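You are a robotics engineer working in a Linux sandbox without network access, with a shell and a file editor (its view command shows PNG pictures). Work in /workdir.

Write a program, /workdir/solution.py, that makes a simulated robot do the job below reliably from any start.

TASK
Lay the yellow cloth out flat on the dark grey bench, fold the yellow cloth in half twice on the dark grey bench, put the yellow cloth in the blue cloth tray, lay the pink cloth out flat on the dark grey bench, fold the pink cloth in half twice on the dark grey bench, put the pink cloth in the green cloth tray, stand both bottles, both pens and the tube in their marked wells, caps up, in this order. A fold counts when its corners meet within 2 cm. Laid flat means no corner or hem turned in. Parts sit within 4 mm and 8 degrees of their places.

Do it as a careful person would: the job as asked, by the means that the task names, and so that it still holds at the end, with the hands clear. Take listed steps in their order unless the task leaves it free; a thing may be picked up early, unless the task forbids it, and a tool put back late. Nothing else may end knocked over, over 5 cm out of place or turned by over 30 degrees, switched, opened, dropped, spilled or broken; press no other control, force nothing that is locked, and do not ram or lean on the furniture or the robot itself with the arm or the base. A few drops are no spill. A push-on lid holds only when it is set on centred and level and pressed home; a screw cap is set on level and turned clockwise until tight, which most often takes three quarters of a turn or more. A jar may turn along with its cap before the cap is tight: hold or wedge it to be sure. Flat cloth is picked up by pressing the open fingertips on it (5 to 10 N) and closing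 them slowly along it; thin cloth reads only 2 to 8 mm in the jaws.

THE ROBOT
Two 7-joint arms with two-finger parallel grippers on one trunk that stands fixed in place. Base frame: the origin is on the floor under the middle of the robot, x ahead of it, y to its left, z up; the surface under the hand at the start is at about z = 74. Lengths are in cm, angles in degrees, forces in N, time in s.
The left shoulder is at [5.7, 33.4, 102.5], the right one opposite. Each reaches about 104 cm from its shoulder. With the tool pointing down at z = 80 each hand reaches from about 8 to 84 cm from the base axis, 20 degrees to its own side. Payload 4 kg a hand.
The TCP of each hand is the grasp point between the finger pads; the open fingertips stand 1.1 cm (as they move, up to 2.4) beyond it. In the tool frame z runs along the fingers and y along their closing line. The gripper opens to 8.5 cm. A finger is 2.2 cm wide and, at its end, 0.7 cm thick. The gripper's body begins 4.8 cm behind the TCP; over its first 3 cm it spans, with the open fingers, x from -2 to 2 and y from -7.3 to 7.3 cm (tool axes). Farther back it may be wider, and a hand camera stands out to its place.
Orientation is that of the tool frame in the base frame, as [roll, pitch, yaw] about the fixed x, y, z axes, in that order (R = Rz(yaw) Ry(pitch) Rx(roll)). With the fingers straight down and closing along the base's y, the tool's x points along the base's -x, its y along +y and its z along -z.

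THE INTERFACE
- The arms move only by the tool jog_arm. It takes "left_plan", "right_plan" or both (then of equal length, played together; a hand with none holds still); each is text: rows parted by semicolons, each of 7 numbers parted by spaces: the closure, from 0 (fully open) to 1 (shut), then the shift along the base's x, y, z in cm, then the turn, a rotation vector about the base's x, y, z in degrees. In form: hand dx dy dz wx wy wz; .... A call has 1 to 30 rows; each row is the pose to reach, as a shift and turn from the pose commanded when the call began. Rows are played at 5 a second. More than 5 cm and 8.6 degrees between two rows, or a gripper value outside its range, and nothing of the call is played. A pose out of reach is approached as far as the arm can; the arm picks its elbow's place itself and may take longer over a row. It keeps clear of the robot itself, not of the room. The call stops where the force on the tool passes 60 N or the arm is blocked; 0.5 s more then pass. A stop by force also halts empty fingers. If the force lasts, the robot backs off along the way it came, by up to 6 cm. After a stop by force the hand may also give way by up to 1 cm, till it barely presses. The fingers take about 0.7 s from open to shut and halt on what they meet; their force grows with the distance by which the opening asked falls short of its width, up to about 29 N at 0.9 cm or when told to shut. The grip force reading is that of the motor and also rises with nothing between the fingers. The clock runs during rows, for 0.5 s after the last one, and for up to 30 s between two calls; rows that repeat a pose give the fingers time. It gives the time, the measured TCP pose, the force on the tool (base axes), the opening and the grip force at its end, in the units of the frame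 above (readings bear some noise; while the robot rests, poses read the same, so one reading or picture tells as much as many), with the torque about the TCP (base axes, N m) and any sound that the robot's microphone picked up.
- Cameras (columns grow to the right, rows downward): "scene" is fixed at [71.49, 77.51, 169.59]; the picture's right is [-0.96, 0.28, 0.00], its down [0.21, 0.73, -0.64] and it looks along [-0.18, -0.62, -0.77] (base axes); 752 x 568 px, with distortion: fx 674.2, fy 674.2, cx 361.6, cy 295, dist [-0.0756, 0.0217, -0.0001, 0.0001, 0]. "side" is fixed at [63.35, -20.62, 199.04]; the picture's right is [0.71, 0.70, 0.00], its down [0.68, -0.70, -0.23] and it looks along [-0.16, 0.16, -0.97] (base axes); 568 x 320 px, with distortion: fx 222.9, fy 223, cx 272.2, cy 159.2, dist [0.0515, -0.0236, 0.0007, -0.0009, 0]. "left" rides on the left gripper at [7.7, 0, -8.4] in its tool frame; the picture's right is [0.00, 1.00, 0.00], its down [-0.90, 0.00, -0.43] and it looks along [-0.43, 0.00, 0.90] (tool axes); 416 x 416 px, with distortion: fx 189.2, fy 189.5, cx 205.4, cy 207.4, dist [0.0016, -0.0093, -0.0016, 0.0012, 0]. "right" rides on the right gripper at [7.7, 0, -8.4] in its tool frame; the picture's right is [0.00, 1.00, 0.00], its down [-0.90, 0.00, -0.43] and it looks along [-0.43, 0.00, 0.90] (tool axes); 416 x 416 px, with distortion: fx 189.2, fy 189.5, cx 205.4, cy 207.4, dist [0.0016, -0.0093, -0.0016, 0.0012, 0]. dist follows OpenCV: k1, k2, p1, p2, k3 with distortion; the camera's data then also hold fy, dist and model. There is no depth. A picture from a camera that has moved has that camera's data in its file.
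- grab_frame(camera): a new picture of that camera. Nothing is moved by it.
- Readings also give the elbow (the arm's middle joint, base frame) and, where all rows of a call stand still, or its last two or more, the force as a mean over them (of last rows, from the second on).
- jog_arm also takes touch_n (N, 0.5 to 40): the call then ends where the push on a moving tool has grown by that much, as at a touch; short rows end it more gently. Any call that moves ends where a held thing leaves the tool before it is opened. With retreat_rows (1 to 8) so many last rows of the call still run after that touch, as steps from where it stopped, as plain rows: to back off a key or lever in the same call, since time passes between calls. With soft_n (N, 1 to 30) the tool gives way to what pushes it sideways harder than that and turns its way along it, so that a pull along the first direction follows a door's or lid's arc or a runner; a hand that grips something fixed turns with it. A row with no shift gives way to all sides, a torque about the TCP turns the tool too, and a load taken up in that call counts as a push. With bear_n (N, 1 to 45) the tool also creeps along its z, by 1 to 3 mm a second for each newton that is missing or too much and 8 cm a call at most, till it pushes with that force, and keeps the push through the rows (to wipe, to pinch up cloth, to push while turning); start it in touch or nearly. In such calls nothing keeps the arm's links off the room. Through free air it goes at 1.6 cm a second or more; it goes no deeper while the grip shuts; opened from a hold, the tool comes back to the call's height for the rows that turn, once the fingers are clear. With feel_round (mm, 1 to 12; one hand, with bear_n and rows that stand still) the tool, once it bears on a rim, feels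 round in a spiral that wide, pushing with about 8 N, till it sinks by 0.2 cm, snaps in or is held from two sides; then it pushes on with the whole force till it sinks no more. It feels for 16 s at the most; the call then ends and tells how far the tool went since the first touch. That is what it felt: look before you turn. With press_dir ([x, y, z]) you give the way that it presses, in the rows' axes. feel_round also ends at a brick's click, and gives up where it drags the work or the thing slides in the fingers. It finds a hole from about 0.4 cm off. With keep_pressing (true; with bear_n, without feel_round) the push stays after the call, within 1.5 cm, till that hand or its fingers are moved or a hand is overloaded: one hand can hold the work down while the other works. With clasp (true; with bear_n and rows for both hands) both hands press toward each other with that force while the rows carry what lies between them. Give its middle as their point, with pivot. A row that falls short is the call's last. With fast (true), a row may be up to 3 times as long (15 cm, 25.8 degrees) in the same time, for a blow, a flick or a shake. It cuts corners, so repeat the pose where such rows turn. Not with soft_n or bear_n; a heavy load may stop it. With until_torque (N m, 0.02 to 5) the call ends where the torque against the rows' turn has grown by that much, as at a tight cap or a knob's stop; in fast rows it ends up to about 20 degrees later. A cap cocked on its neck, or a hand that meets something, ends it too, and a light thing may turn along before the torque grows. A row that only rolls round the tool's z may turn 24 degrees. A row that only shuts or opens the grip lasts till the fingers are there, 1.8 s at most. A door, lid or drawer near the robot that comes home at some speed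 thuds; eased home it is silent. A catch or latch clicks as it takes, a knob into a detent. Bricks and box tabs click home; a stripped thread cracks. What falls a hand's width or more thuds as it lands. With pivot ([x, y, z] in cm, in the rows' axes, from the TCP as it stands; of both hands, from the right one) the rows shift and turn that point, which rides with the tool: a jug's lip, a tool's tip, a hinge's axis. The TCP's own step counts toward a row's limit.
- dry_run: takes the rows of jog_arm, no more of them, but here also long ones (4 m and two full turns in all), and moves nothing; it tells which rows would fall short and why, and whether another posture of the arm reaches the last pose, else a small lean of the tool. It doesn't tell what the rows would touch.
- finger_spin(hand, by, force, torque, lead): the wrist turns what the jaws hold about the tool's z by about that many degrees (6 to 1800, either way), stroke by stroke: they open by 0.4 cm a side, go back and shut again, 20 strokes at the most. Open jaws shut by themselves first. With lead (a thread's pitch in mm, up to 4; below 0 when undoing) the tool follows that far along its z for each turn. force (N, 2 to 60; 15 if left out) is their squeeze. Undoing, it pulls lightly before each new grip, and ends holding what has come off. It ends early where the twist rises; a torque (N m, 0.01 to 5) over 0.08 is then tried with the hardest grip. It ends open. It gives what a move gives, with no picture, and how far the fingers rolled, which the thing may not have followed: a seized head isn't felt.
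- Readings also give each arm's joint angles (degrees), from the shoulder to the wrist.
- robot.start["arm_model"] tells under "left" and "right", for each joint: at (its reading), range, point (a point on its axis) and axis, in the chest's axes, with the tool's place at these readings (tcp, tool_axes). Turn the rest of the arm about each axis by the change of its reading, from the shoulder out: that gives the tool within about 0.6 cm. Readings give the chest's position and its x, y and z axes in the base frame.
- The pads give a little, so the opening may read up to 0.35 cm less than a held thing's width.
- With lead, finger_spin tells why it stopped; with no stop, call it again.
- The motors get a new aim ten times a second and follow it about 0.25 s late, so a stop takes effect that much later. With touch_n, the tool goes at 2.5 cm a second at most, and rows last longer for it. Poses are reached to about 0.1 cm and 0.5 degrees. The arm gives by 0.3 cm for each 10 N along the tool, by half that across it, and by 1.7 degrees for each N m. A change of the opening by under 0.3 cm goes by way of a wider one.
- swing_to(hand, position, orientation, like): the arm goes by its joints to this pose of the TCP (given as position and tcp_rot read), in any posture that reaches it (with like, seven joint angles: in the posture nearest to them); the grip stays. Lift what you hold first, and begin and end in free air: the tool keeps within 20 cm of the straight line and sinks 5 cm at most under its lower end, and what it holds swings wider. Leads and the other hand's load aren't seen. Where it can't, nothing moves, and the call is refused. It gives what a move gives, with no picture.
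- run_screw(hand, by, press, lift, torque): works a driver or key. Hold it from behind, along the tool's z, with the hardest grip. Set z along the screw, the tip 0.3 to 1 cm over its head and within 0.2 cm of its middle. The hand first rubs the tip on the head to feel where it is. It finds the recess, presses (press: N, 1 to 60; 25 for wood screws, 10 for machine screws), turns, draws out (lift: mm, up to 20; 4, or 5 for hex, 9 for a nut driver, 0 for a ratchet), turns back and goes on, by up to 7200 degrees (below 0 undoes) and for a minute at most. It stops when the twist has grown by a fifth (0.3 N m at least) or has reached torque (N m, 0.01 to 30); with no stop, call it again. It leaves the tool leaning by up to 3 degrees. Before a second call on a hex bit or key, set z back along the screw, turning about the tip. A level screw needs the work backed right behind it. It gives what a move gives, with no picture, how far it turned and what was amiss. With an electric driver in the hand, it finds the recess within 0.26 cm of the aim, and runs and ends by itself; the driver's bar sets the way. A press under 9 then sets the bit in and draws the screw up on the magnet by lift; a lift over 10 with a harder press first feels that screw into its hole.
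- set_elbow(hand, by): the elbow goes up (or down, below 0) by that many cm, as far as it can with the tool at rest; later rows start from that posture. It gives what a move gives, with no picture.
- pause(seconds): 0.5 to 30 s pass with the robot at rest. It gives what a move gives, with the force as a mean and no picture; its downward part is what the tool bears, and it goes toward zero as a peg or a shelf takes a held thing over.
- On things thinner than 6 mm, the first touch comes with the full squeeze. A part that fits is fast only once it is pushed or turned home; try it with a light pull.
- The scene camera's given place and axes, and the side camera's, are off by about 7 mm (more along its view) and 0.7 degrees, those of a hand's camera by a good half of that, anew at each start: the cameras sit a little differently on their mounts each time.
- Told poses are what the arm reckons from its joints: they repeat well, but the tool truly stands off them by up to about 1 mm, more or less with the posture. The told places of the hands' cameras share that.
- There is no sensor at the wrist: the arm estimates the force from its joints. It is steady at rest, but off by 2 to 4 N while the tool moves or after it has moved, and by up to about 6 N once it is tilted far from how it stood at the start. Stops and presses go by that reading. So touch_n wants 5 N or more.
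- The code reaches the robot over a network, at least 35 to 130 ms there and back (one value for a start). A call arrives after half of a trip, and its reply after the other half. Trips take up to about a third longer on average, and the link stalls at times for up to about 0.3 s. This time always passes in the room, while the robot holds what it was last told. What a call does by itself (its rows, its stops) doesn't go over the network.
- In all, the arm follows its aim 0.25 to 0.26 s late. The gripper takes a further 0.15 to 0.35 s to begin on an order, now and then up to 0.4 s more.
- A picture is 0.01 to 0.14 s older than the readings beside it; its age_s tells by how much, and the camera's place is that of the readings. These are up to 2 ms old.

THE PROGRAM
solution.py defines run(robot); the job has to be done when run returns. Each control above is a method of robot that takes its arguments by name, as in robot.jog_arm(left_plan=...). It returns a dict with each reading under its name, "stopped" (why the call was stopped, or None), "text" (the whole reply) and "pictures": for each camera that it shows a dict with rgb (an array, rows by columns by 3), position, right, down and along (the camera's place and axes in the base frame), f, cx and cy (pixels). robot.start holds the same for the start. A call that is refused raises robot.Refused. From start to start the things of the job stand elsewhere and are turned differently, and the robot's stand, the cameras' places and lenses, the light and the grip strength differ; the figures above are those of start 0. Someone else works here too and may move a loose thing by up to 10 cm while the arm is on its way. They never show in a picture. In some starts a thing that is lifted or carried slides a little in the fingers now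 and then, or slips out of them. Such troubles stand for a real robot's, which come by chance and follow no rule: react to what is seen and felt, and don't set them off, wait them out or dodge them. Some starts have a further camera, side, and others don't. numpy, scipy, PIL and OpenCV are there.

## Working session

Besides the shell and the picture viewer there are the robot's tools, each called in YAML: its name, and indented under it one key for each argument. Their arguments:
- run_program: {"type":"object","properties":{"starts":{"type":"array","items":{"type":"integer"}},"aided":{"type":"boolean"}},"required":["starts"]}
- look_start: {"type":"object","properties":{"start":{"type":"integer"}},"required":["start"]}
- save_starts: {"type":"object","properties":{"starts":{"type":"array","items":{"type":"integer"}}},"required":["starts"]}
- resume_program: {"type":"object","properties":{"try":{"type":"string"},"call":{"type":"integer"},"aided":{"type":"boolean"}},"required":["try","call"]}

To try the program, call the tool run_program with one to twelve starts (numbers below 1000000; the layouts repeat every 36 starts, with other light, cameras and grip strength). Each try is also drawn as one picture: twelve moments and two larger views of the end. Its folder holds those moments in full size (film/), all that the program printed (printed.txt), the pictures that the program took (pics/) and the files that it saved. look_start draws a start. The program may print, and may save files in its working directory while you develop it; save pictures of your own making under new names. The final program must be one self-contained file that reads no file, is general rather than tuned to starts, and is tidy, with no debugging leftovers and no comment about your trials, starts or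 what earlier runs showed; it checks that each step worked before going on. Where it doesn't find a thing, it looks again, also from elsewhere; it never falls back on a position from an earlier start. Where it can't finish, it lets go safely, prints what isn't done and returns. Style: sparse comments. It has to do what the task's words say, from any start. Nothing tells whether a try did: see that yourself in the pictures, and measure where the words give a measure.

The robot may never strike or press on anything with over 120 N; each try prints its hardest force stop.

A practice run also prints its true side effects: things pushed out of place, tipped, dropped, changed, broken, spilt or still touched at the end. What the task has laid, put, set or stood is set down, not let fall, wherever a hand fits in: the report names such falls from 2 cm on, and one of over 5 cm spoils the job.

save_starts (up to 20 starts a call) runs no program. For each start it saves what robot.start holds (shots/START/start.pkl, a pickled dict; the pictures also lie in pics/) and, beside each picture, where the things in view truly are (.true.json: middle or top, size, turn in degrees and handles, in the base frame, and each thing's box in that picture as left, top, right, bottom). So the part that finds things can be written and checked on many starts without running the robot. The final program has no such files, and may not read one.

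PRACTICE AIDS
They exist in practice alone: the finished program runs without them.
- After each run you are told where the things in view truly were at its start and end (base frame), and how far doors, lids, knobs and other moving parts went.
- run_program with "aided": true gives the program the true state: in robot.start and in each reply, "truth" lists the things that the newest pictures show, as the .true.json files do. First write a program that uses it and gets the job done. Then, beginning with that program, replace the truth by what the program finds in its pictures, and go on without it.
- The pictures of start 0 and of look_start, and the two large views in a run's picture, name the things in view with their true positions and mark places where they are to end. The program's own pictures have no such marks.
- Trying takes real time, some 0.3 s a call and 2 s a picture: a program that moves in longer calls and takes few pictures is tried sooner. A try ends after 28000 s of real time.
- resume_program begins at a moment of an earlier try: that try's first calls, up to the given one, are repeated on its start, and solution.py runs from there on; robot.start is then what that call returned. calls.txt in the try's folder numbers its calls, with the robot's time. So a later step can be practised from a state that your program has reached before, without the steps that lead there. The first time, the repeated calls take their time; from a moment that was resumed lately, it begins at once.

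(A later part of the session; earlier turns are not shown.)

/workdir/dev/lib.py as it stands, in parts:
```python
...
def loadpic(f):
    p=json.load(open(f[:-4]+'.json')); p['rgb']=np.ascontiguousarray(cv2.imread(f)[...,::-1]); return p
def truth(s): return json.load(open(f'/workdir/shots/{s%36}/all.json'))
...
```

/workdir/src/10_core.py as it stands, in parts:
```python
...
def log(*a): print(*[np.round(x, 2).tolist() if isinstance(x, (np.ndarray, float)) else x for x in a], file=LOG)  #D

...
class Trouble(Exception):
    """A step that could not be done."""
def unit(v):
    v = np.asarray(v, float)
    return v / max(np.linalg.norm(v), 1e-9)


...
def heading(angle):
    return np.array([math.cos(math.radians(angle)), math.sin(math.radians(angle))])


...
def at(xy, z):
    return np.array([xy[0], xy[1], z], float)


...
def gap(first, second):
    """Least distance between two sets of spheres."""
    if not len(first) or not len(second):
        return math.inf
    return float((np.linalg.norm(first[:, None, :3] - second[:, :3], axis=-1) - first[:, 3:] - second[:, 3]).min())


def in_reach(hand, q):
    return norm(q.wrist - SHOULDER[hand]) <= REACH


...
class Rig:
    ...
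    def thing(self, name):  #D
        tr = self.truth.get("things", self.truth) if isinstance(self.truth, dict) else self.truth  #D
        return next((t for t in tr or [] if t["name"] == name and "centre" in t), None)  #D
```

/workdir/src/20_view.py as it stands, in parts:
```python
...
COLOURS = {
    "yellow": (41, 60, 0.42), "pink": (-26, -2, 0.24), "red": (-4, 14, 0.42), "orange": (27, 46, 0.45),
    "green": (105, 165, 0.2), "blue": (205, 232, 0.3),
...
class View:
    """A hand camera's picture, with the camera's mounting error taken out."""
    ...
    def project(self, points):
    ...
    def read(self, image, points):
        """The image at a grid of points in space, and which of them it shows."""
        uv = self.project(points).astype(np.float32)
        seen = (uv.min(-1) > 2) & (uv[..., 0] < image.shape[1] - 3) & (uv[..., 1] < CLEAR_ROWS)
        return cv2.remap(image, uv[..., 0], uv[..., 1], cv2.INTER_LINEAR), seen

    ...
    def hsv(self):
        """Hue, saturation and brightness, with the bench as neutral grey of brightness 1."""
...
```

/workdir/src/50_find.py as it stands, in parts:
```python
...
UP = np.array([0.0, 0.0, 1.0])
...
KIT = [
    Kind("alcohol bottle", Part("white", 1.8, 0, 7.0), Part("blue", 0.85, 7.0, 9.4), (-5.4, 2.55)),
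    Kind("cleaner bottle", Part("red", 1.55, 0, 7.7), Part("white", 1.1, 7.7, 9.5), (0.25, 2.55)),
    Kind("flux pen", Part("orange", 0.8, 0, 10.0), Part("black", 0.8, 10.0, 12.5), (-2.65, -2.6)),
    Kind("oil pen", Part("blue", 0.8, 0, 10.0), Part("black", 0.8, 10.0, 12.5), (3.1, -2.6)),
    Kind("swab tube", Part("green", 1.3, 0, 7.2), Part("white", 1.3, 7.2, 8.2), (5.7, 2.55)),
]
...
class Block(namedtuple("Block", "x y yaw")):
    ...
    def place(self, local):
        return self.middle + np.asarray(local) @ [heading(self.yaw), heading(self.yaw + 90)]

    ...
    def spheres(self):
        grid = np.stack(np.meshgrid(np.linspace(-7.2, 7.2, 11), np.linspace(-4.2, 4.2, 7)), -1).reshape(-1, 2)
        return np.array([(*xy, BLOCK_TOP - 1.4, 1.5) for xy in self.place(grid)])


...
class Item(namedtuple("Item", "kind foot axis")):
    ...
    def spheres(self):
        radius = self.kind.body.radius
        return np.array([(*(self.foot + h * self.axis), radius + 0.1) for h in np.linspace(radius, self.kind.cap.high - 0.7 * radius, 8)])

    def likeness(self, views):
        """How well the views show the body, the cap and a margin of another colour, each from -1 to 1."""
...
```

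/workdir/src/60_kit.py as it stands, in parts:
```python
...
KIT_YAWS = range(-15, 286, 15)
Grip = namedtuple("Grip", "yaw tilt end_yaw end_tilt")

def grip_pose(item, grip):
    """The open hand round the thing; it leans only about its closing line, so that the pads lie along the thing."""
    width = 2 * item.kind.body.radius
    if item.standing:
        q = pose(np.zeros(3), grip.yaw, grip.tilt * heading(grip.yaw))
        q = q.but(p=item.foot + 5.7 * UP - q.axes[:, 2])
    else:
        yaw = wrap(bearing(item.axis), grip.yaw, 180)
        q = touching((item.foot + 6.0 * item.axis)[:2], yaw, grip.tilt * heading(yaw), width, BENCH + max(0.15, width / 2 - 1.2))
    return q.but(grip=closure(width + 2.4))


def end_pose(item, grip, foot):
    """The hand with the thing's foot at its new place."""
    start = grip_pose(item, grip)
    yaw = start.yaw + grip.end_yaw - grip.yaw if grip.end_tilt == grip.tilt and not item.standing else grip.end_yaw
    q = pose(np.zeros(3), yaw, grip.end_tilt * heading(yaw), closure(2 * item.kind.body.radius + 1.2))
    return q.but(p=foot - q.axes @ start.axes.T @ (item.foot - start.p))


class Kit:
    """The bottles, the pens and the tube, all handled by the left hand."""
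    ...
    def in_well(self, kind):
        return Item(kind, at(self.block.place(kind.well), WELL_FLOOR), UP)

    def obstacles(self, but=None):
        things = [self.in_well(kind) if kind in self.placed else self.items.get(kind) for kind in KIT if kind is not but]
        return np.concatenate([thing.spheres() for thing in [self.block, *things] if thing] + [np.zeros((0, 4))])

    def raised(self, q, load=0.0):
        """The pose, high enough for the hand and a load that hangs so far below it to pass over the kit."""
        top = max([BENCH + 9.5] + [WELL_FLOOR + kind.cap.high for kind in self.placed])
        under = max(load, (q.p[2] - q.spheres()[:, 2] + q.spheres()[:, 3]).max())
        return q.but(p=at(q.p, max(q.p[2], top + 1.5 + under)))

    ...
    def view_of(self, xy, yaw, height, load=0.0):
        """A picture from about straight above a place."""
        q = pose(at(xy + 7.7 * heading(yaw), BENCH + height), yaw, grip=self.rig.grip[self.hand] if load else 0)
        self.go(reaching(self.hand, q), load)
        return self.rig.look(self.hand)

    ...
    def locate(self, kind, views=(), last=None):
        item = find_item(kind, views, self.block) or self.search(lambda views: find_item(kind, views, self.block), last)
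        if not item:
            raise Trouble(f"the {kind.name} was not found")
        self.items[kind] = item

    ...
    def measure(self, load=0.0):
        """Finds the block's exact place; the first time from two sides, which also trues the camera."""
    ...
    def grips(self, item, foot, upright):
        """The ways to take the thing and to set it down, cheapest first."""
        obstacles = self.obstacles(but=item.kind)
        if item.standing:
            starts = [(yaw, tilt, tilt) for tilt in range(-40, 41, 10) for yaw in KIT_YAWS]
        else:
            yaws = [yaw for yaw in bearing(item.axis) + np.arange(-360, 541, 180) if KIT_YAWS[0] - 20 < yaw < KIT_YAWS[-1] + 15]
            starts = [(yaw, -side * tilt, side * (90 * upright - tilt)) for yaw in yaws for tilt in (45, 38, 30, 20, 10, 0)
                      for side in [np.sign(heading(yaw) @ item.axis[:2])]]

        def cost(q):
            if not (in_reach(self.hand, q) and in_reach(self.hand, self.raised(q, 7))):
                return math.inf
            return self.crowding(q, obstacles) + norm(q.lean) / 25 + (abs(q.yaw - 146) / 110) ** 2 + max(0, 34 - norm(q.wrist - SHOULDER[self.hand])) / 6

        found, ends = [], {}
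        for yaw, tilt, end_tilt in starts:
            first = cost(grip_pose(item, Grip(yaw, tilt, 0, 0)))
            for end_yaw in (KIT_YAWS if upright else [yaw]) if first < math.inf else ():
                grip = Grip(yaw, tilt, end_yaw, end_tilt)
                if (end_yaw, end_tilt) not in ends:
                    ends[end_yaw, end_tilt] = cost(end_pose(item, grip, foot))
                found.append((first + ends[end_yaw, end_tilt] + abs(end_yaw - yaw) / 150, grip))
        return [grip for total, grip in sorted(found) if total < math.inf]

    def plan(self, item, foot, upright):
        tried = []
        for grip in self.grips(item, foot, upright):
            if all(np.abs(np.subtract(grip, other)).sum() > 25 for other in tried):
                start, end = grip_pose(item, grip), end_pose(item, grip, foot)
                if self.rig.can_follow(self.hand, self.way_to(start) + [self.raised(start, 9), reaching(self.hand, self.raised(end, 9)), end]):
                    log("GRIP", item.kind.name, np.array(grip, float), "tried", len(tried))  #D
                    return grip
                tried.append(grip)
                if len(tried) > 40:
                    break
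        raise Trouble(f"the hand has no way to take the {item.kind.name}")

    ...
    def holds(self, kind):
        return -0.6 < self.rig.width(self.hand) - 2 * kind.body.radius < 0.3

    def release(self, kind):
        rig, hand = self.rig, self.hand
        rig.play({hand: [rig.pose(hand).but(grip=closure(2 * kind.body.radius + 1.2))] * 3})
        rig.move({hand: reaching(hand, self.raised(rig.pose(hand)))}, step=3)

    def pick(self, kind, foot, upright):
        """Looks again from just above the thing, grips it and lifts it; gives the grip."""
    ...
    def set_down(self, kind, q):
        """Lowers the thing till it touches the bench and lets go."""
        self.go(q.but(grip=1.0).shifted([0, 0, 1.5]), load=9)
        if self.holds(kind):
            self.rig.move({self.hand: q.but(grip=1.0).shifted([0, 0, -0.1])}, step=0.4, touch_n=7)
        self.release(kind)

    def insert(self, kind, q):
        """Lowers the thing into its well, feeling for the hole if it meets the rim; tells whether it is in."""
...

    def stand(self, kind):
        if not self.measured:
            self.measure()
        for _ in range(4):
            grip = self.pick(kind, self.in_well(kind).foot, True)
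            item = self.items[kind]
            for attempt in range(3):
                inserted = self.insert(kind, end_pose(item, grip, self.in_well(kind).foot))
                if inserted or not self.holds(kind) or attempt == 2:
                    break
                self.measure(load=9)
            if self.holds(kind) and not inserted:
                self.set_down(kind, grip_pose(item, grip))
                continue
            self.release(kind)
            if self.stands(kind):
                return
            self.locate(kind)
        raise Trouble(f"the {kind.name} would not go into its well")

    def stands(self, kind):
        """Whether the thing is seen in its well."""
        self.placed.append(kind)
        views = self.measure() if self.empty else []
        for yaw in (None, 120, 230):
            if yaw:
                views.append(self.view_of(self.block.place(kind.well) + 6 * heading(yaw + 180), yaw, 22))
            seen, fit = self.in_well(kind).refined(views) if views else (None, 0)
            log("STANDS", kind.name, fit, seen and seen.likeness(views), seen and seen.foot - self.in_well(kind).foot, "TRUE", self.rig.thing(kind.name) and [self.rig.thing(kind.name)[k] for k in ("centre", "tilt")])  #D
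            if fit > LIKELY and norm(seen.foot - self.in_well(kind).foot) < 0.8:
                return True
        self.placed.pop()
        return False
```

View /workdir/v/a.png

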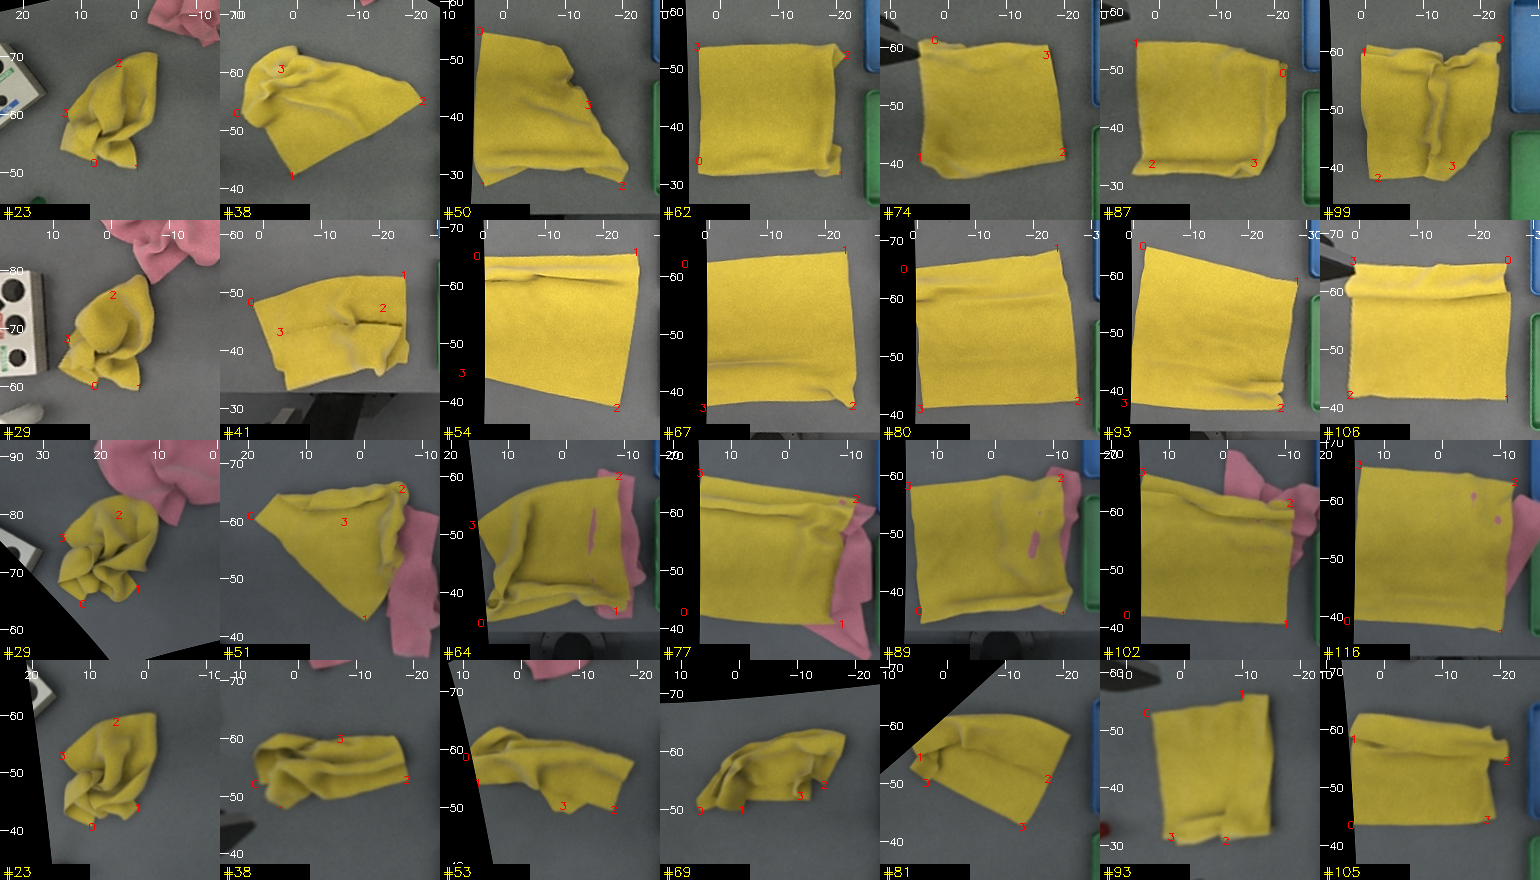

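```bash
cd /workdir && for s in 3 7 12 32 34 8; do echo "== $s"; grep -E '^(GRIP|LOOK|HOVER|INSERT|STANDS|TRUE)' runs/037_start$s/log.txt | sed -e 's/alcohol bottle/A/;s/cleaner bottle/C/;s/flux pen/F/;s/swab tube/S/' | grep -v -E '^(LOOK|GRIP|STANDS|TRUE) [ACb]' | cut -c1-150 | head -12; grep -c '^dry' runs/037_start$s/log.txt; done; grep '^wells' runs/037_start{3,7,32}/log.txt | cut -d: -f2 | cut -c1-250; grep '^dry' runs/037_start8/log.txt | cut -c1-200 | head -5
```

```text
== 3
HOVER A well [72.34, 30.6] expect z 83.2 TRUE [[72.5, 30.5, 83.1], 43.0, 0]
INSERT A height 0.07 off [0.03, -0.09]
HOVER C well [77.05, 27.6] expect z 83.25 TRUE [[77.2, 27.5, 83.2], 96.0, 1]
INSERT C height 0.01 off [0.02, -0.06]
GRIP F [101.78, 20.0, 180.0, -70.0] tried 0
LOOK F [59.32, 35.56, 74.8] [0.21, -0.98, 0.0] 0.67 [0.74, 0.45, 0.82] TRUE [[59.4, 35.8, 74.8], 12.0, 90]
HOVER F well [71.87, 24.8] expect z 84.75 TRUE [[71.9, 24.9, 84.5], 10.0, 1]
INSERT F height 0.15 off [0.08, -0.08]
STANDS F -0.11 [-0.49, -0.73, 0.88] [-0.13, -0.01, 0.0] TRUE [[72.0, 24.7, 80.7], 0]
STANDS F -0.15 [-0.61, -0.75, 0.92] [-0.12, 0.08, 0.0] TRUE [[72.0, 24.7, 80.7], 0]
STANDS F -0.0 [-0.36, -0.51, 0.85] [-0.14, -0.06, 0.0] TRUE [[72.0, 24.7, 80.7], 0]
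0
== 7
HOVER A well [67.65, 34.22] expect z 83.2 TRUE [[67.8, 34.1, 83.1], 167.0, 0]
INSERT A height -0.02 off [-0.03, 0.05]
HOVER C well [73.14, 32.83] expect z 83.25 TRUE [[73.3, 32.7, 83.3], 69.0, 0]
INSERT C height 0.05 off [0.0, 0.04]
GRIP F [100.23, 30.0, 195.0, -60.0] tried 0
LOOK F [36.85, 33.46, 74.8] [0.18, -0.98, 0.0] 0.63 [0.72, 0.51, 0.67] TRUE [[36.7, 33.9, 74.8], 11.0, 90]
HOVER F well [68.98, 28.55] expect z 84.75 TRUE [[69.1, 28.6, 84.1], 25.0, 1]
INSERT F height 0.54 off [0.06, -0.01]
STANDS F 0.11 [-0.31, -0.18, 0.84] [-0.22, -0.09, 0.0] TRUE [[68.9, 28.5, 80.7], 0]
STANDS F -0.02 [-0.53, -0.43, 0.88] [-0.21, -0.03, 0.0] TRUE [[68.9, 28.5, 80.7], 0]
STANDS F 0.07 [-0.3, -0.37, 0.88] [-0.2, -0.1, 0.0] TRUE [[68.9, 28.5, 80.7], 0]
0
== 12
GRIP S [150.0, 0.0, 150.0, 0.0] tried 0
LOOK S [46.09, -1.47, 78.1] [0.0, 0.0, 1.0] 0.43 [-0.27, 0.91, 0.95] TRUE [[46.4, -1.3, 78.1], 65.0, 0]
HOVER A well [63.34, 24.69] expect z 83.2 TRUE [[63.6, 24.7, 83.2], 11.0, 0]
INSERT A height 0.03 off [0.06, -0.01]
HOVER C well [69.05, 24.23] expect z 83.25 TRUE [[69.2, 24.3, 83.2], 75.0, 0]
INSERT C height 0.0 off [-0.02, -0.05]
GRIP F [103.23, 20.0, 195.0, -70.0] tried 0
LOOK F [43.3, 19.14, 74.8] [0.22, -0.98, 0.0] 0.69 [0.83, 0.61, 0.63] TRUE [[43.3, 19.3, 74.8], 13.0, 90]
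HOVER F well [65.72, 19.33] expect z 84.75 TRUE [[65.8, 19.4, 84.6], 23.0, 0]
INSERT F height 0.09 off [0.05, 0.09]
STANDS F 0.15 [-0.09, -0.31, 0.84] [-0.11, -0.14, 0.0] TRUE [[65.9, 19.4, 80.7], 0]
STANDS F -0.03 [-0.45, -0.51, 0.88] [-0.13, -0.1, 0.0] TRUE [[65.9, 19.4, 80.7], 0]
0
== 32
HOVER A well [53.55, 37.43] expect z 83.2 TRUE [[53.7, 37.4, 83.2], 109.0, 1]
INSERT A height 0.04 off [0.05, -0.12]
HOVER C well [53.59, 31.8] expect z 83.25 TRUE [[53.7, 31.8, 83.2], -37.0, 1]
INSERT C height -0.02 off [0.02, 0.02]
GRIP F [91.28, 38.0, 120.0, -52.0] tried 0
LOOK F [21.15, 20.32, 74.8] [0.0, -1.0, 0.0] 0.53 [0.84, 0.75, 0.01] TRUE [[21.2, 20.5, 74.8], 1.0, 90]
HOVER F well [48.45, 34.72] expect z 84.75 TRUE [[48.5, 34.7, 84.6], -52.0, 1]
INSERT F height 0.14 off [-0.02, -0.07]
STANDS F 0.02 [-0.41, -0.4, 0.86] [-0.28, -0.03, 0.0] TRUE [[48.3, 34.7, 80.7], 0]
STANDS F 0.01 [-0.26, -0.55, 0.86] [-0.35, -0.02, 0.0] TRUE [[48.3, 34.7, 80.7], 0]
STANDS F 0.06 [-0.12, -0.55, 0.86] [-0.37, -0.01, 0.0] TRUE [[48.3, 34.7, 80.7], 0]
0
== 34
HOVER A well [47.49, 50.19] expect z 83.2 TRUE [[47.8, 50.1, 83.1], 107.0, 1]
INSERT A height 0.05 off [-0.0, -0.07]
HOVER C well [47.14, 44.53] expect z 83.25 TRUE [[47.3, 44.3, 83.1], -179.0, 1]
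INSERT C height 0.1 off [-0.01, 0.02]
GRIP F [101.74, 30.0, 120.0, -60.0] tried 0
LOOK F [31.96, 30.75, 74.8] [0.19, -0.98, 0.0] 0.63 [0.85, 0.58, 0.46] TRUE [[32.1, 30.8, 74.8], 11.0, 90]
HOVER F well [42.2, 47.77] expect z 84.75 TRUE [[42.2, 47.8, 84.7], -50.0, 1]
INSERT F height 0.02 off [0.08, 0.06]
STANDS F 0.04 [-0.25, -0.48, 0.86] [-0.29, 0.08, 0.0] TRUE [[42.3, 47.8, 80.7], 0]
STANDS F 0.02 [-0.15, -0.64, 0.86] [-0.31, 0.1, 0.0] TRUE [[42.3, 47.8, 80.7], 0]
STANDS F 0.06 [-0.04, -0.63, 0.86] [-0.31, 0.09, 0.0] TRUE [[42.3, 47.8, 80.7], 0]
0
== 8
HOVER A well [64.91, 18.21] expect z 83.2 TRUE [[65.0, 18.2, 83.2], -11.0, 0]
INSERT A height -0.03 off [-0.01, -0.02]
HOVER C well [66.87, 23.49] expect z 83.25 TRUE [[67.0, 23.3, 83.1], -17.0, 0]
INSERT C height 0.07 off [-0.03, 0.06]
0
wells 10 block [75.52, 25.55, 327.46] mount [-0.05, 0.12, 0.32, -0.29, -0.18, 0.05] misses [-0.01, -0.02, 0.01, -0.01, -0.01, 0.01, -0.01, 0.02, 0.02, 0.0, -0.01, -0.01, 0.0, -0.01, -0.01, 0.02, 0.0, 0.01, 0.01, -0.01]
wells 4 block [75.46, 25.58, 327.36] mount [-0.05, 0.12, 0.32, -0.29, -0.18, 0.05] misses [0.01, -0.01, 0.0, -0.0, 0.0, 0.02, -0.01, 0.0]
wells 3 block [75.5, 25.57, 327.41] mount [-0.05, 0.12, 0.32, -0.29, -0.18, 0.05] misses [0.0, -0.0, 0.0, 0.0, -0.01, -0.0]
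wells 2 block [75.51, 25.56, 327.36] mount [-0.05, 0.12, 0.32, -0.29, -0.18, 0.05] misses [0.0, 0.0, -0.0, -0.0]
wells 10 block [72.22, 30.38, 345.24] mount [0.26, 0.37, -0.06, -0.3, -0.34, -0.01] misses [0.0, -0.02, 0.01, -0.01, -0.02, 0.01, -0.0, 0.01, 0.02, 0.01, 0.0, -0.02, 0.01, -0.01, -0.02, 0.01, -0.01, 0.01, 0.01, 0.0]
wells 4 block [72.25, 30.42, 345.22] mount [0.26, 0.37, -0.06, -0.3, -0.34, -0.01] misses [0.01, -0.02, 0.0, -0.0, -0.01, 0.01, -0.0, 0.01]
wells 3 block [72.21, 30.39, 345.21] mount [0.26, 0.37, -0.06, -0.3, -0.34, -0.01] misses [-0.0, -0.0, -0.0, 0.01, 0.0, -0.0]
wells 2 block [72.23, 30.41, 345.09] mount [0.26, 0.37, -0.06, -0.3, -0.34, -0.01] misses [0.0, 0.0, -0.0, -0.0]
wells 10 block [50.99, 32.03, 269.88] mount [0.11, 0.15, -0.5, -0.68, -0.38, 0.22] misses [-0.01, -0.01, 0.0, -0.01, 0.0, 0.01, 0.0, 0.01, 0.01, -0.0, -0.01, -0.02, 0.01, -0.01, -0.02, 0.02, 0.0, 0.01, 0.02, -0.01]
wells 4 block [51.04, 32.06, 269.8] mount [0.11, 0.15, -0.5, -0.68, -0.38, 0.22] misses [-0.01, -0.01, -0.01, 0.01, 0.01, 0.01, 0.0, -0.0]
wells 3 block [51.05, 32.06, 269.82] mount [0.11, 0.15, -0.5, -0.68, -0.38, 0.22] misses [-0.0, -0.01, 0.0, 0.0, -0.0, 0.0]
wells 2 block [51.05, 32.06, 269.76] mount [0.11, 0.15, -0.5, -0.68, -0.38, 0.22] misses [0.0, -0.0, -0.0, 0.0]
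```

```bash
cd /workdir && python3 - <<'E'
import glob,os,cv2,numpy as np
ims=[]
def pics(run):
    fs=sorted(glob.glob(f'runs/{run}/pics/*.png'),key=lambda f:int(os.path.basename(f).split('_')[0]))
    L=open(f'runs/{run}/log.txt').read().splitlines()
    g=[i for i,l in enumerate(L) if l.startswith('#') and ' grab ' in l]
    return fs[len(fs)-len(g):],g,L
for run,key in (('037_start3','STANDS flux'),('037_start32','STANDS flux'),('037_start12','LOOK swab'),('037_start12','HOVER flux')):
    fs,g,L=pics(run)
    for i,l in enumerate(L):
        if l.startswith(key):
            k=max(j for j,x in enumerate(g) if x<i); ims.append(cv2.resize(cv2.imread(fs[k])[40:330,60:350],(390,390)))
ims=ims[:8]
cv2.imwrite('v/a.png',np.vstack([np.hstack(ims[:4]),np.hstack(ims[4:8])]))
E
tail -4 runs/037_start8/log.txt | cut -c1-200; grep -n 'find flux' runs/037_start8/log.txt runs/037_start12/log.txt| cut -c1-200
```

```text
#54 grab 1s t=88.8 left  
wells 3 block [69.18, 22.35, 69.59] mount [-0.23, 0.35, 0.42, -0.18, 0.24, 0.23] misses [-0.0, -0.01, -0.0, 0.01, 0.0, 0.0]
TRUE block [[69.3, 22.4, 75.5], 69.0]
STANDS cleaner bottle 0.69 [0.16, 0.97, 0.95] [0.03, -0.12, 0.0] TRUE [[66.9, 23.4, 79.2], 0]
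runs/037_start8/log.txt:15:find flux pen [46.24, 27.86, 74.8] [0.5, -0.87, 0.0] 0.53 [0.71, 0.18, 0.7]
runs/037_start12/log.txt:15:find flux pen [43.42, 19.14, 74.8] [0.23, -0.97, 0.0] 0.61 [0.81, 0.25, 0.77]
runs/037_start12/log.txt:107:find flux pen None None 0 None
runs/037_start12/log.txt:110:find flux pen [59.91, 5.5, 74.8] [0.43, 0.9, 0.0] 0.13 [-0.56, 0.0, 0.93]
runs/037_start12/log.txt:113:find flux pen [59.91, 5.5, 74.8] [0.43, 0.9, 0.0] 0.13 [-0.56, 0.0, 0.93]
runs/037_start12/log.txt:116:find flux pen [65.92, 18.14, 74.8] [0.0, -1.0, 0.0] 0.35 [-0.23, 0.56, 0.71]
```

View /workdir/v/a.png

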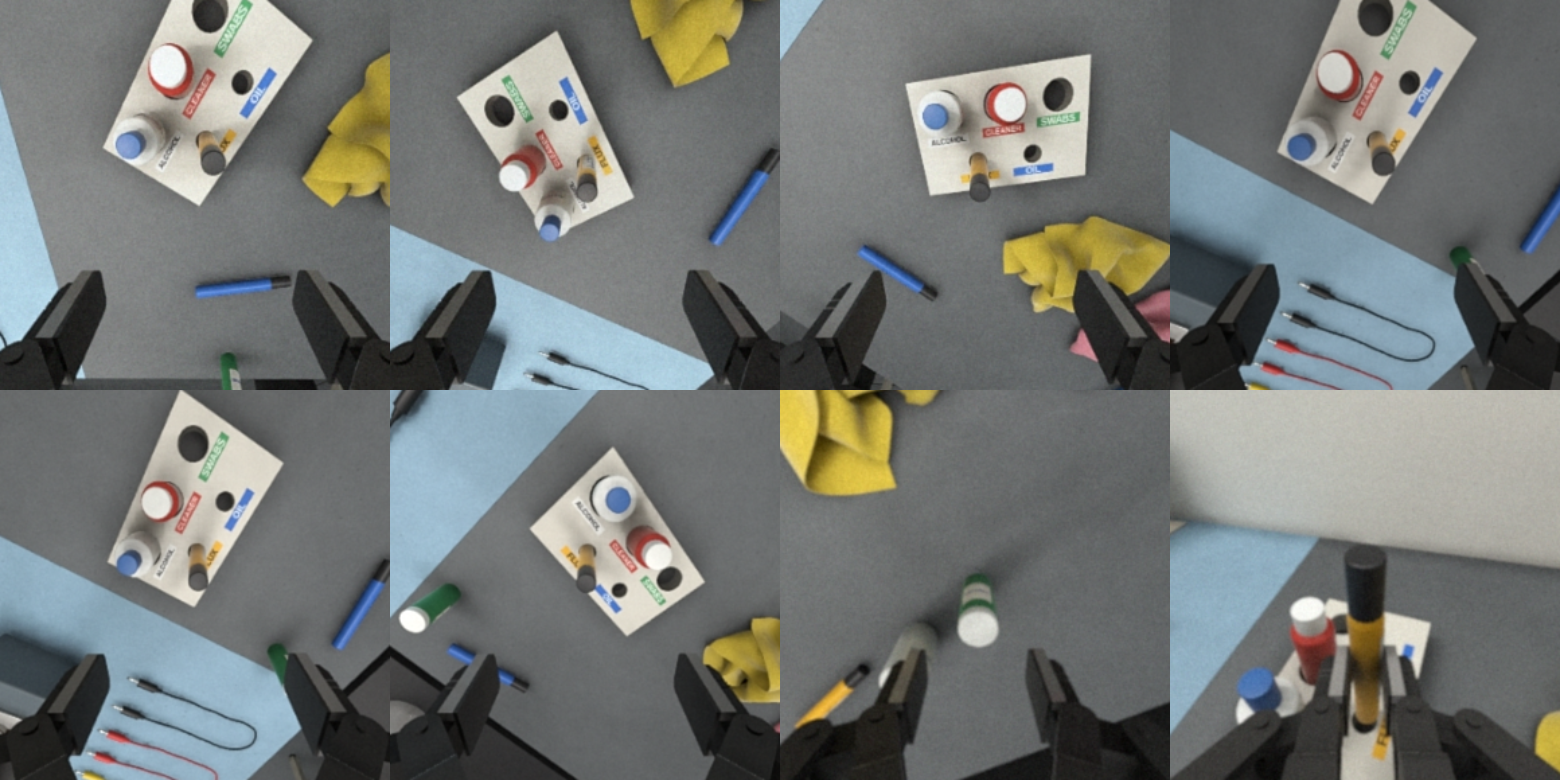

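```bash
cd /workdir && cat >> dev/lib.py <<'E'
def pics(run):
    fs=sorted(glob.glob(f'/workdir/runs/{run}/pics/*.png'),key=lambda f:int(os.path.basename(f).split('_')[0]))
    L=open(f'/workdir/runs/{run}/log.txt').read().splitlines()
    g=[i for i,l in enumerate(L) if l.startswith('#') and ' grab ' in l]
    return fs[len(fs)-len(g):],g,L
def before(run,key):
    """(line, picture file, mount, block) for each log line that starts with key"""
    fs,g,L=pics(run); out=[]; mount=np.zeros(6); block=None
    for i,l in enumerate(L):
        if l.startswith('wells'): mount=np.array(eval(l.split('mount ')[1].split(' misses')[0])); block=Block(*eval(l.split('block ')[1].split(' mount')[0]))
        if l.startswith(key): out.append((l,fs[max(j for j,x in enumerate(g) if x<i)],mount,block))
    return out
E
cat > dev/t11.py <<'E'
exec(open('/workdir/dev/lib.py').read())
for run in ('037_start3','037_start7','037_start32','037_start34'):
  for l,f,m,b in before(run,'STANDS flux'):
    v=View(loadpic(f),'left',m); w=b.place(KIT[2].well)
    side=unit((v.place[:2]-w))*0.6
    out=[]
    for z in (78.5,81,83,85.5):
        u=np.round(v.project(at(w+side,z))).astype(int); out.append(np.round(v.hsv[u[1],u[0]],2).tolist())
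    u=np.round(v.project(at(w,87))).astype(int); out.append(np.round(v.hsv[u[1],u[0]],2).tolist())
    print(run[-2:],' '.join('%3.0f %.2f %.2f |'%tuple(o) for o in out))
T=truth(8); k=Kit(None); t=T['kit block']; k.block=Block(*t['centre'][:2],t['yaw']); k.placed=KIT[:2]
for kind in KIT[2:]:
    t=T[kind.name]; ax=UP if t['tilt']<45 else at(heading(t['yaw']-90),0); k.items[kind]=Item(kind,np.array(t['centre'])-ax*kind.cap.high/2,ax)
it=k.items[KIT[2]]; ob=k.obstacles(but=KIT[2])
for et in (-45,-52,-60,-70,-80,-90):
    row=[]
    for y in KIT_YAWS:
        q=end_pose(it,Grip(120,90+et,y,et),k.in_well(KIT[2]).foot); s=q.spheres()
        row.append('%5.1f%s'%(gap(s,ob),' ' if in_reach('left',q) and in_reach('left',k.raised(q,7)) else '*'))
    print(et,''.join(row))
E
python3 dev/t11.py
```

```text
t3  32 0.41 1.28 |  33 0.43 1.61 |  34 0.44 1.63 |  28 0.16 0.92 |   3 0.04 0.88 |
t3  33 0.15 1.44 |  32 0.18 1.74 |  35 0.50 1.62 |  30 0.14 0.68 |  15 0.07 1.15 |
t3  32 0.46 1.07 |  35 0.55 1.41 |  37 0.59 1.52 |  28 0.15 0.67 | 353 0.03 0.69 |
t7  33 0.39 1.19 |  33 0.43 1.45 |  33 0.48 1.68 |  32 0.26 0.99 | 350 0.04 0.73 |
t7  29 0.08 1.28 |  31 0.15 1.53 |  35 0.50 1.69 |  33 0.09 0.70 |  28 0.05 1.03 |
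t7  32 0.44 1.06 |  33 0.50 1.44 |  34 0.58 1.57 |  34 0.34 0.76 |   1 0.02 0.78 |
32  33 0.39 1.16 |  33 0.45 1.52 |  34 0.45 1.64 |  27 0.20 0.92 |  47 0.05 0.71 |
32  32 0.45 1.22 |  33 0.50 1.51 |  35 0.56 1.57 |  24 0.18 0.71 |   8 0.05 0.95 |
32  35 0.42 1.18 |  35 0.47 1.49 |  36 0.53 1.58 |  32 0.15 0.72 |   4 0.06 0.89 |
34  31 0.44 1.23 |  34 0.47 1.52 |  33 0.49 1.77 |  28 0.24 1.04 |  12 0.07 0.73 |
34  33 0.44 1.15 |  32 0.49 1.54 |  34 0.59 1.72 |  30 0.21 0.78 |  32 0.06 1.13 |
34  34 0.46 1.50 |  35 0.52 1.81 |  36 0.56 1.81 |  62 0.07 0.72 |  13 0.07 0.80 |
-45   3.2*  2.8*  2.4*  2.0*  1.4*  0.6* -0.3* -1.2  -1.2  -0.4  -0.6  -1.3  -1.3  -0.6  -0.3  -1.1  -1.2  -0.6   0.2*  1.0*  1.6*
-52   3.0*  2.9*  2.4*  2.0*  1.5*  0.7* -0.5* -1.6  -1.8  -0.9  -0.8  -1.8  -1.8  -0.8  -0.8  -1.8  -1.7  -0.8   0.2*  1.1*  1.6*
-60   2.8*  2.9*  2.4*  2.0*  1.6*  0.7* -0.5* -2.0  -2.6  -1.3  -1.0  -2.3  -2.5  -1.2  -1.3  -2.5  -2.2  -0.9   0.3*  1.2*  1.6*
-70   2.6*  2.6*  2.5*  2.0*  1.6*  0.7* -0.4* -1.9  -2.8  -1.4  -1.0  -2.5  -3.0  -1.5  -1.5  -3.1  -2.4  -0.9   0.3*  1.2*  1.6*
-80   2.4*  2.4*  2.4*  2.0*  1.6*  0.7* -0.3* -1.8  -2.8  -1.4  -1.0  -2.5  -3.0  -1.5  -1.6  -3.0  -2.3  -0.8   0.3*  1.2*  1.7*
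-90   2.2*  2.1*  1.9*  1.4*  0.5* -0.2* -0.4* -1.9* -2.7  -1.4  -1.0  -3.7  -2.9  -1.4  -1.5  -3.0  -2.3  -0.8   0.3*  1.1*  1.6*
```

```bash
cd /workdir && python3 - <<'E'
def sub(p,a,b,n=1):
    s=open(p).read(); assert s.count(a)>=1,(p,a); open(p,'w').write(s.replace(a,b))
sub('src/20_view.py','"orange": (27, 46, 0.45)','"orange": (26, 46, 0.34)')
p='src/60_kit.py'
sub(p,'Grip = namedtuple("Grip", "yaw tilt end_yaw end_tilt")','Grip = namedtuple("Grip", "height yaw tilt end_yaw end_tilt")')
sub(p,'item.foot + 5.7 * UP','item.foot + grip.height * UP')
sub(p,'item.foot + 6.0 * item.axis','item.foot + grip.height * item.axis')
sub(p,'''        def cost(q):
''','''        heights = (6.0, 8.5, 11.0) if item.kind.cap.high > 12 else (5.7, 6.8)

        def cost(q):
''')
sub(p,'''        for yaw, tilt, end_tilt in starts:
            first = cost(grip_pose(item, Grip(yaw, tilt, 0, 0)))
''','''        for height, (yaw, tilt, end_tilt) in itertools.product(heights, starts):
            first = cost(grip_pose(item, Grip(height, yaw, tilt, 0, 0))) + 0.25 * (height - heights[0])
''')
sub(p,'''                grip = Grip(yaw, tilt, end_yaw, end_tilt)
                if (end_yaw, end_tilt) not in ends:
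                    ends[end_yaw, end_tilt] = cost(end_pose(item, grip, foot))
                found.append((first + ends[end_yaw, end_tilt] + abs(end_yaw - yaw) / 150, grip))
''','''                grip, end = Grip(height, yaw, tilt, end_yaw, end_tilt), (height, end_yaw, end_tilt)
                if end not in ends:
                    ends[end] = cost(end_pose(item, grip, foot))
                found.append((first + ends[end] + abs(end_yaw - yaw) / 150, grip))
        self.costs = sorted(found)[:1]  #D
''')
sub(p,"np.abs(np.subtract(grip, other)).sum() > 25","np.abs(np.subtract(grip, other))[1:].sum() > 25")
s=open(p).read()
s=s[:s.index('    def stands(self, kind):')]+'''    def stands(self, kind):
        """Whether the thing's coloured part is seen where it would be in its well."""
        coloured = int(kind.body.colour == "white")
        for yaw in (150, 90, 230, 30):
            view = self.view_of(self.block.place(kind.well) + 9 * heading(yaw + 180), yaw, 22)
            fit = self.in_well(kind).likeness([view])
            log("STANDS", kind.name, fit, "TRUE", self.rig.thing(kind.name) and [self.rig.thing(kind.name)[k] for k in ("centre", "tilt")])  #D
            if fit[coloured] > 0:
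                return True
        return False
'''
a=s.index('    def stand(self, kind):'); b=s.index('    def stands(self')
s=s[:a]+'''    def stand(self, kind):
        for _ in range(5):
            self.measure()
            grip = self.pick(kind, self.in_well(kind).foot, True)
            item = self.items[kind]
            for attempt in range(3):
                inserted = self.insert(kind, end_pose(item, grip, self.in_well(kind).foot))
                if inserted or not self.holds(kind) or attempt == 2:
                    break
                self.measure(load=9)
            if self.holds(kind) and not inserted:
                self.set_down(kind, grip_pose(item, grip))
                continue
            self.placed.append(kind)
            self.release(kind)
            if self.stands(kind):
                return
            self.placed.pop()
            self.locate(kind)
        raise Trouble(f"the {kind.name} would not go into its well")

'''+s[b:]
open(p,'w').write(s)
E
cat > dev/t12.py <<'E'
exec(open('/workdir/dev/lib.py').read())
import time
t0=time.time()
for n in range(36):
    T=truth(n); k=Kit(None); t=T['kit block']; k.block=Block(*t['centre'][:2],t['yaw'])
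    for kind in KIT:
        t=T.get(kind.name)
        if not t: continue
        ax=UP if t['tilt']<45 else at(heading(t['yaw']-90),0); k.items[kind]=Item(kind,np.array(t['centre'])-ax*kind.cap.high/2,ax)
    row=[]
    for kind in KIT:
        if kind in k.items:
            it=k.items[kind]; foot=k.in_well(kind).foot; g=k.grips(it,foot,True); ob=k.obstacles(but=kind)
            if g:
                r=min(gap(grip_pose(it,g[0]).spheres(),ob),gap(end_pose(it,g[0],foot).spheres(),ob))
                row.append('%4.1f h%4.1f r%4.1f t%3d'%(k.costs[0][0],g[0].height,r,g[0].end_tilt))
            else: row.append('   NONE            ')
        k.placed.append(kind)
    if any('NONE' in r or float(r.split('r')[1][:4])<0.8 for r in row): print('%2d'%n,np.round(k.block),' | '.join(row))
print(time.time()-t0)
E
python3 dev/t12.py
```

```text
 3 [ 76.  26. -33.]  0.0 h 5.7 r 2.2 t  0 |  0.8 h 5.7 r 2.1 t-10 |  4.4 h 6.0 r 1.6 t-70 |  5.1 h 6.0 r 1.0 t-80 |  6.7 h 6.8 r 0.2 t-20
 7 [ 72.  30. -15.]  0.0 h 5.7 r 2.2 t  0 |  0.8 h 5.7 r 1.9 t-10 |  4.6 h 6.0 r 1.4 t-60 |  5.1 h11.0 r 1.2 t-45 |  3.0 h 6.8 r 0.7 t-20
17 [71. 20.  0.]  0.3 h 5.7 r 2.2 t  0 |  0.0 h 5.7 r 1.7 t  0 |  5.0 h 6.0 r 1.5 t-70 |  4.6 h 8.5 r 1.3 t-45 |  2.9 h 6.8 r 0.7 t-20
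31.91915774345398
```

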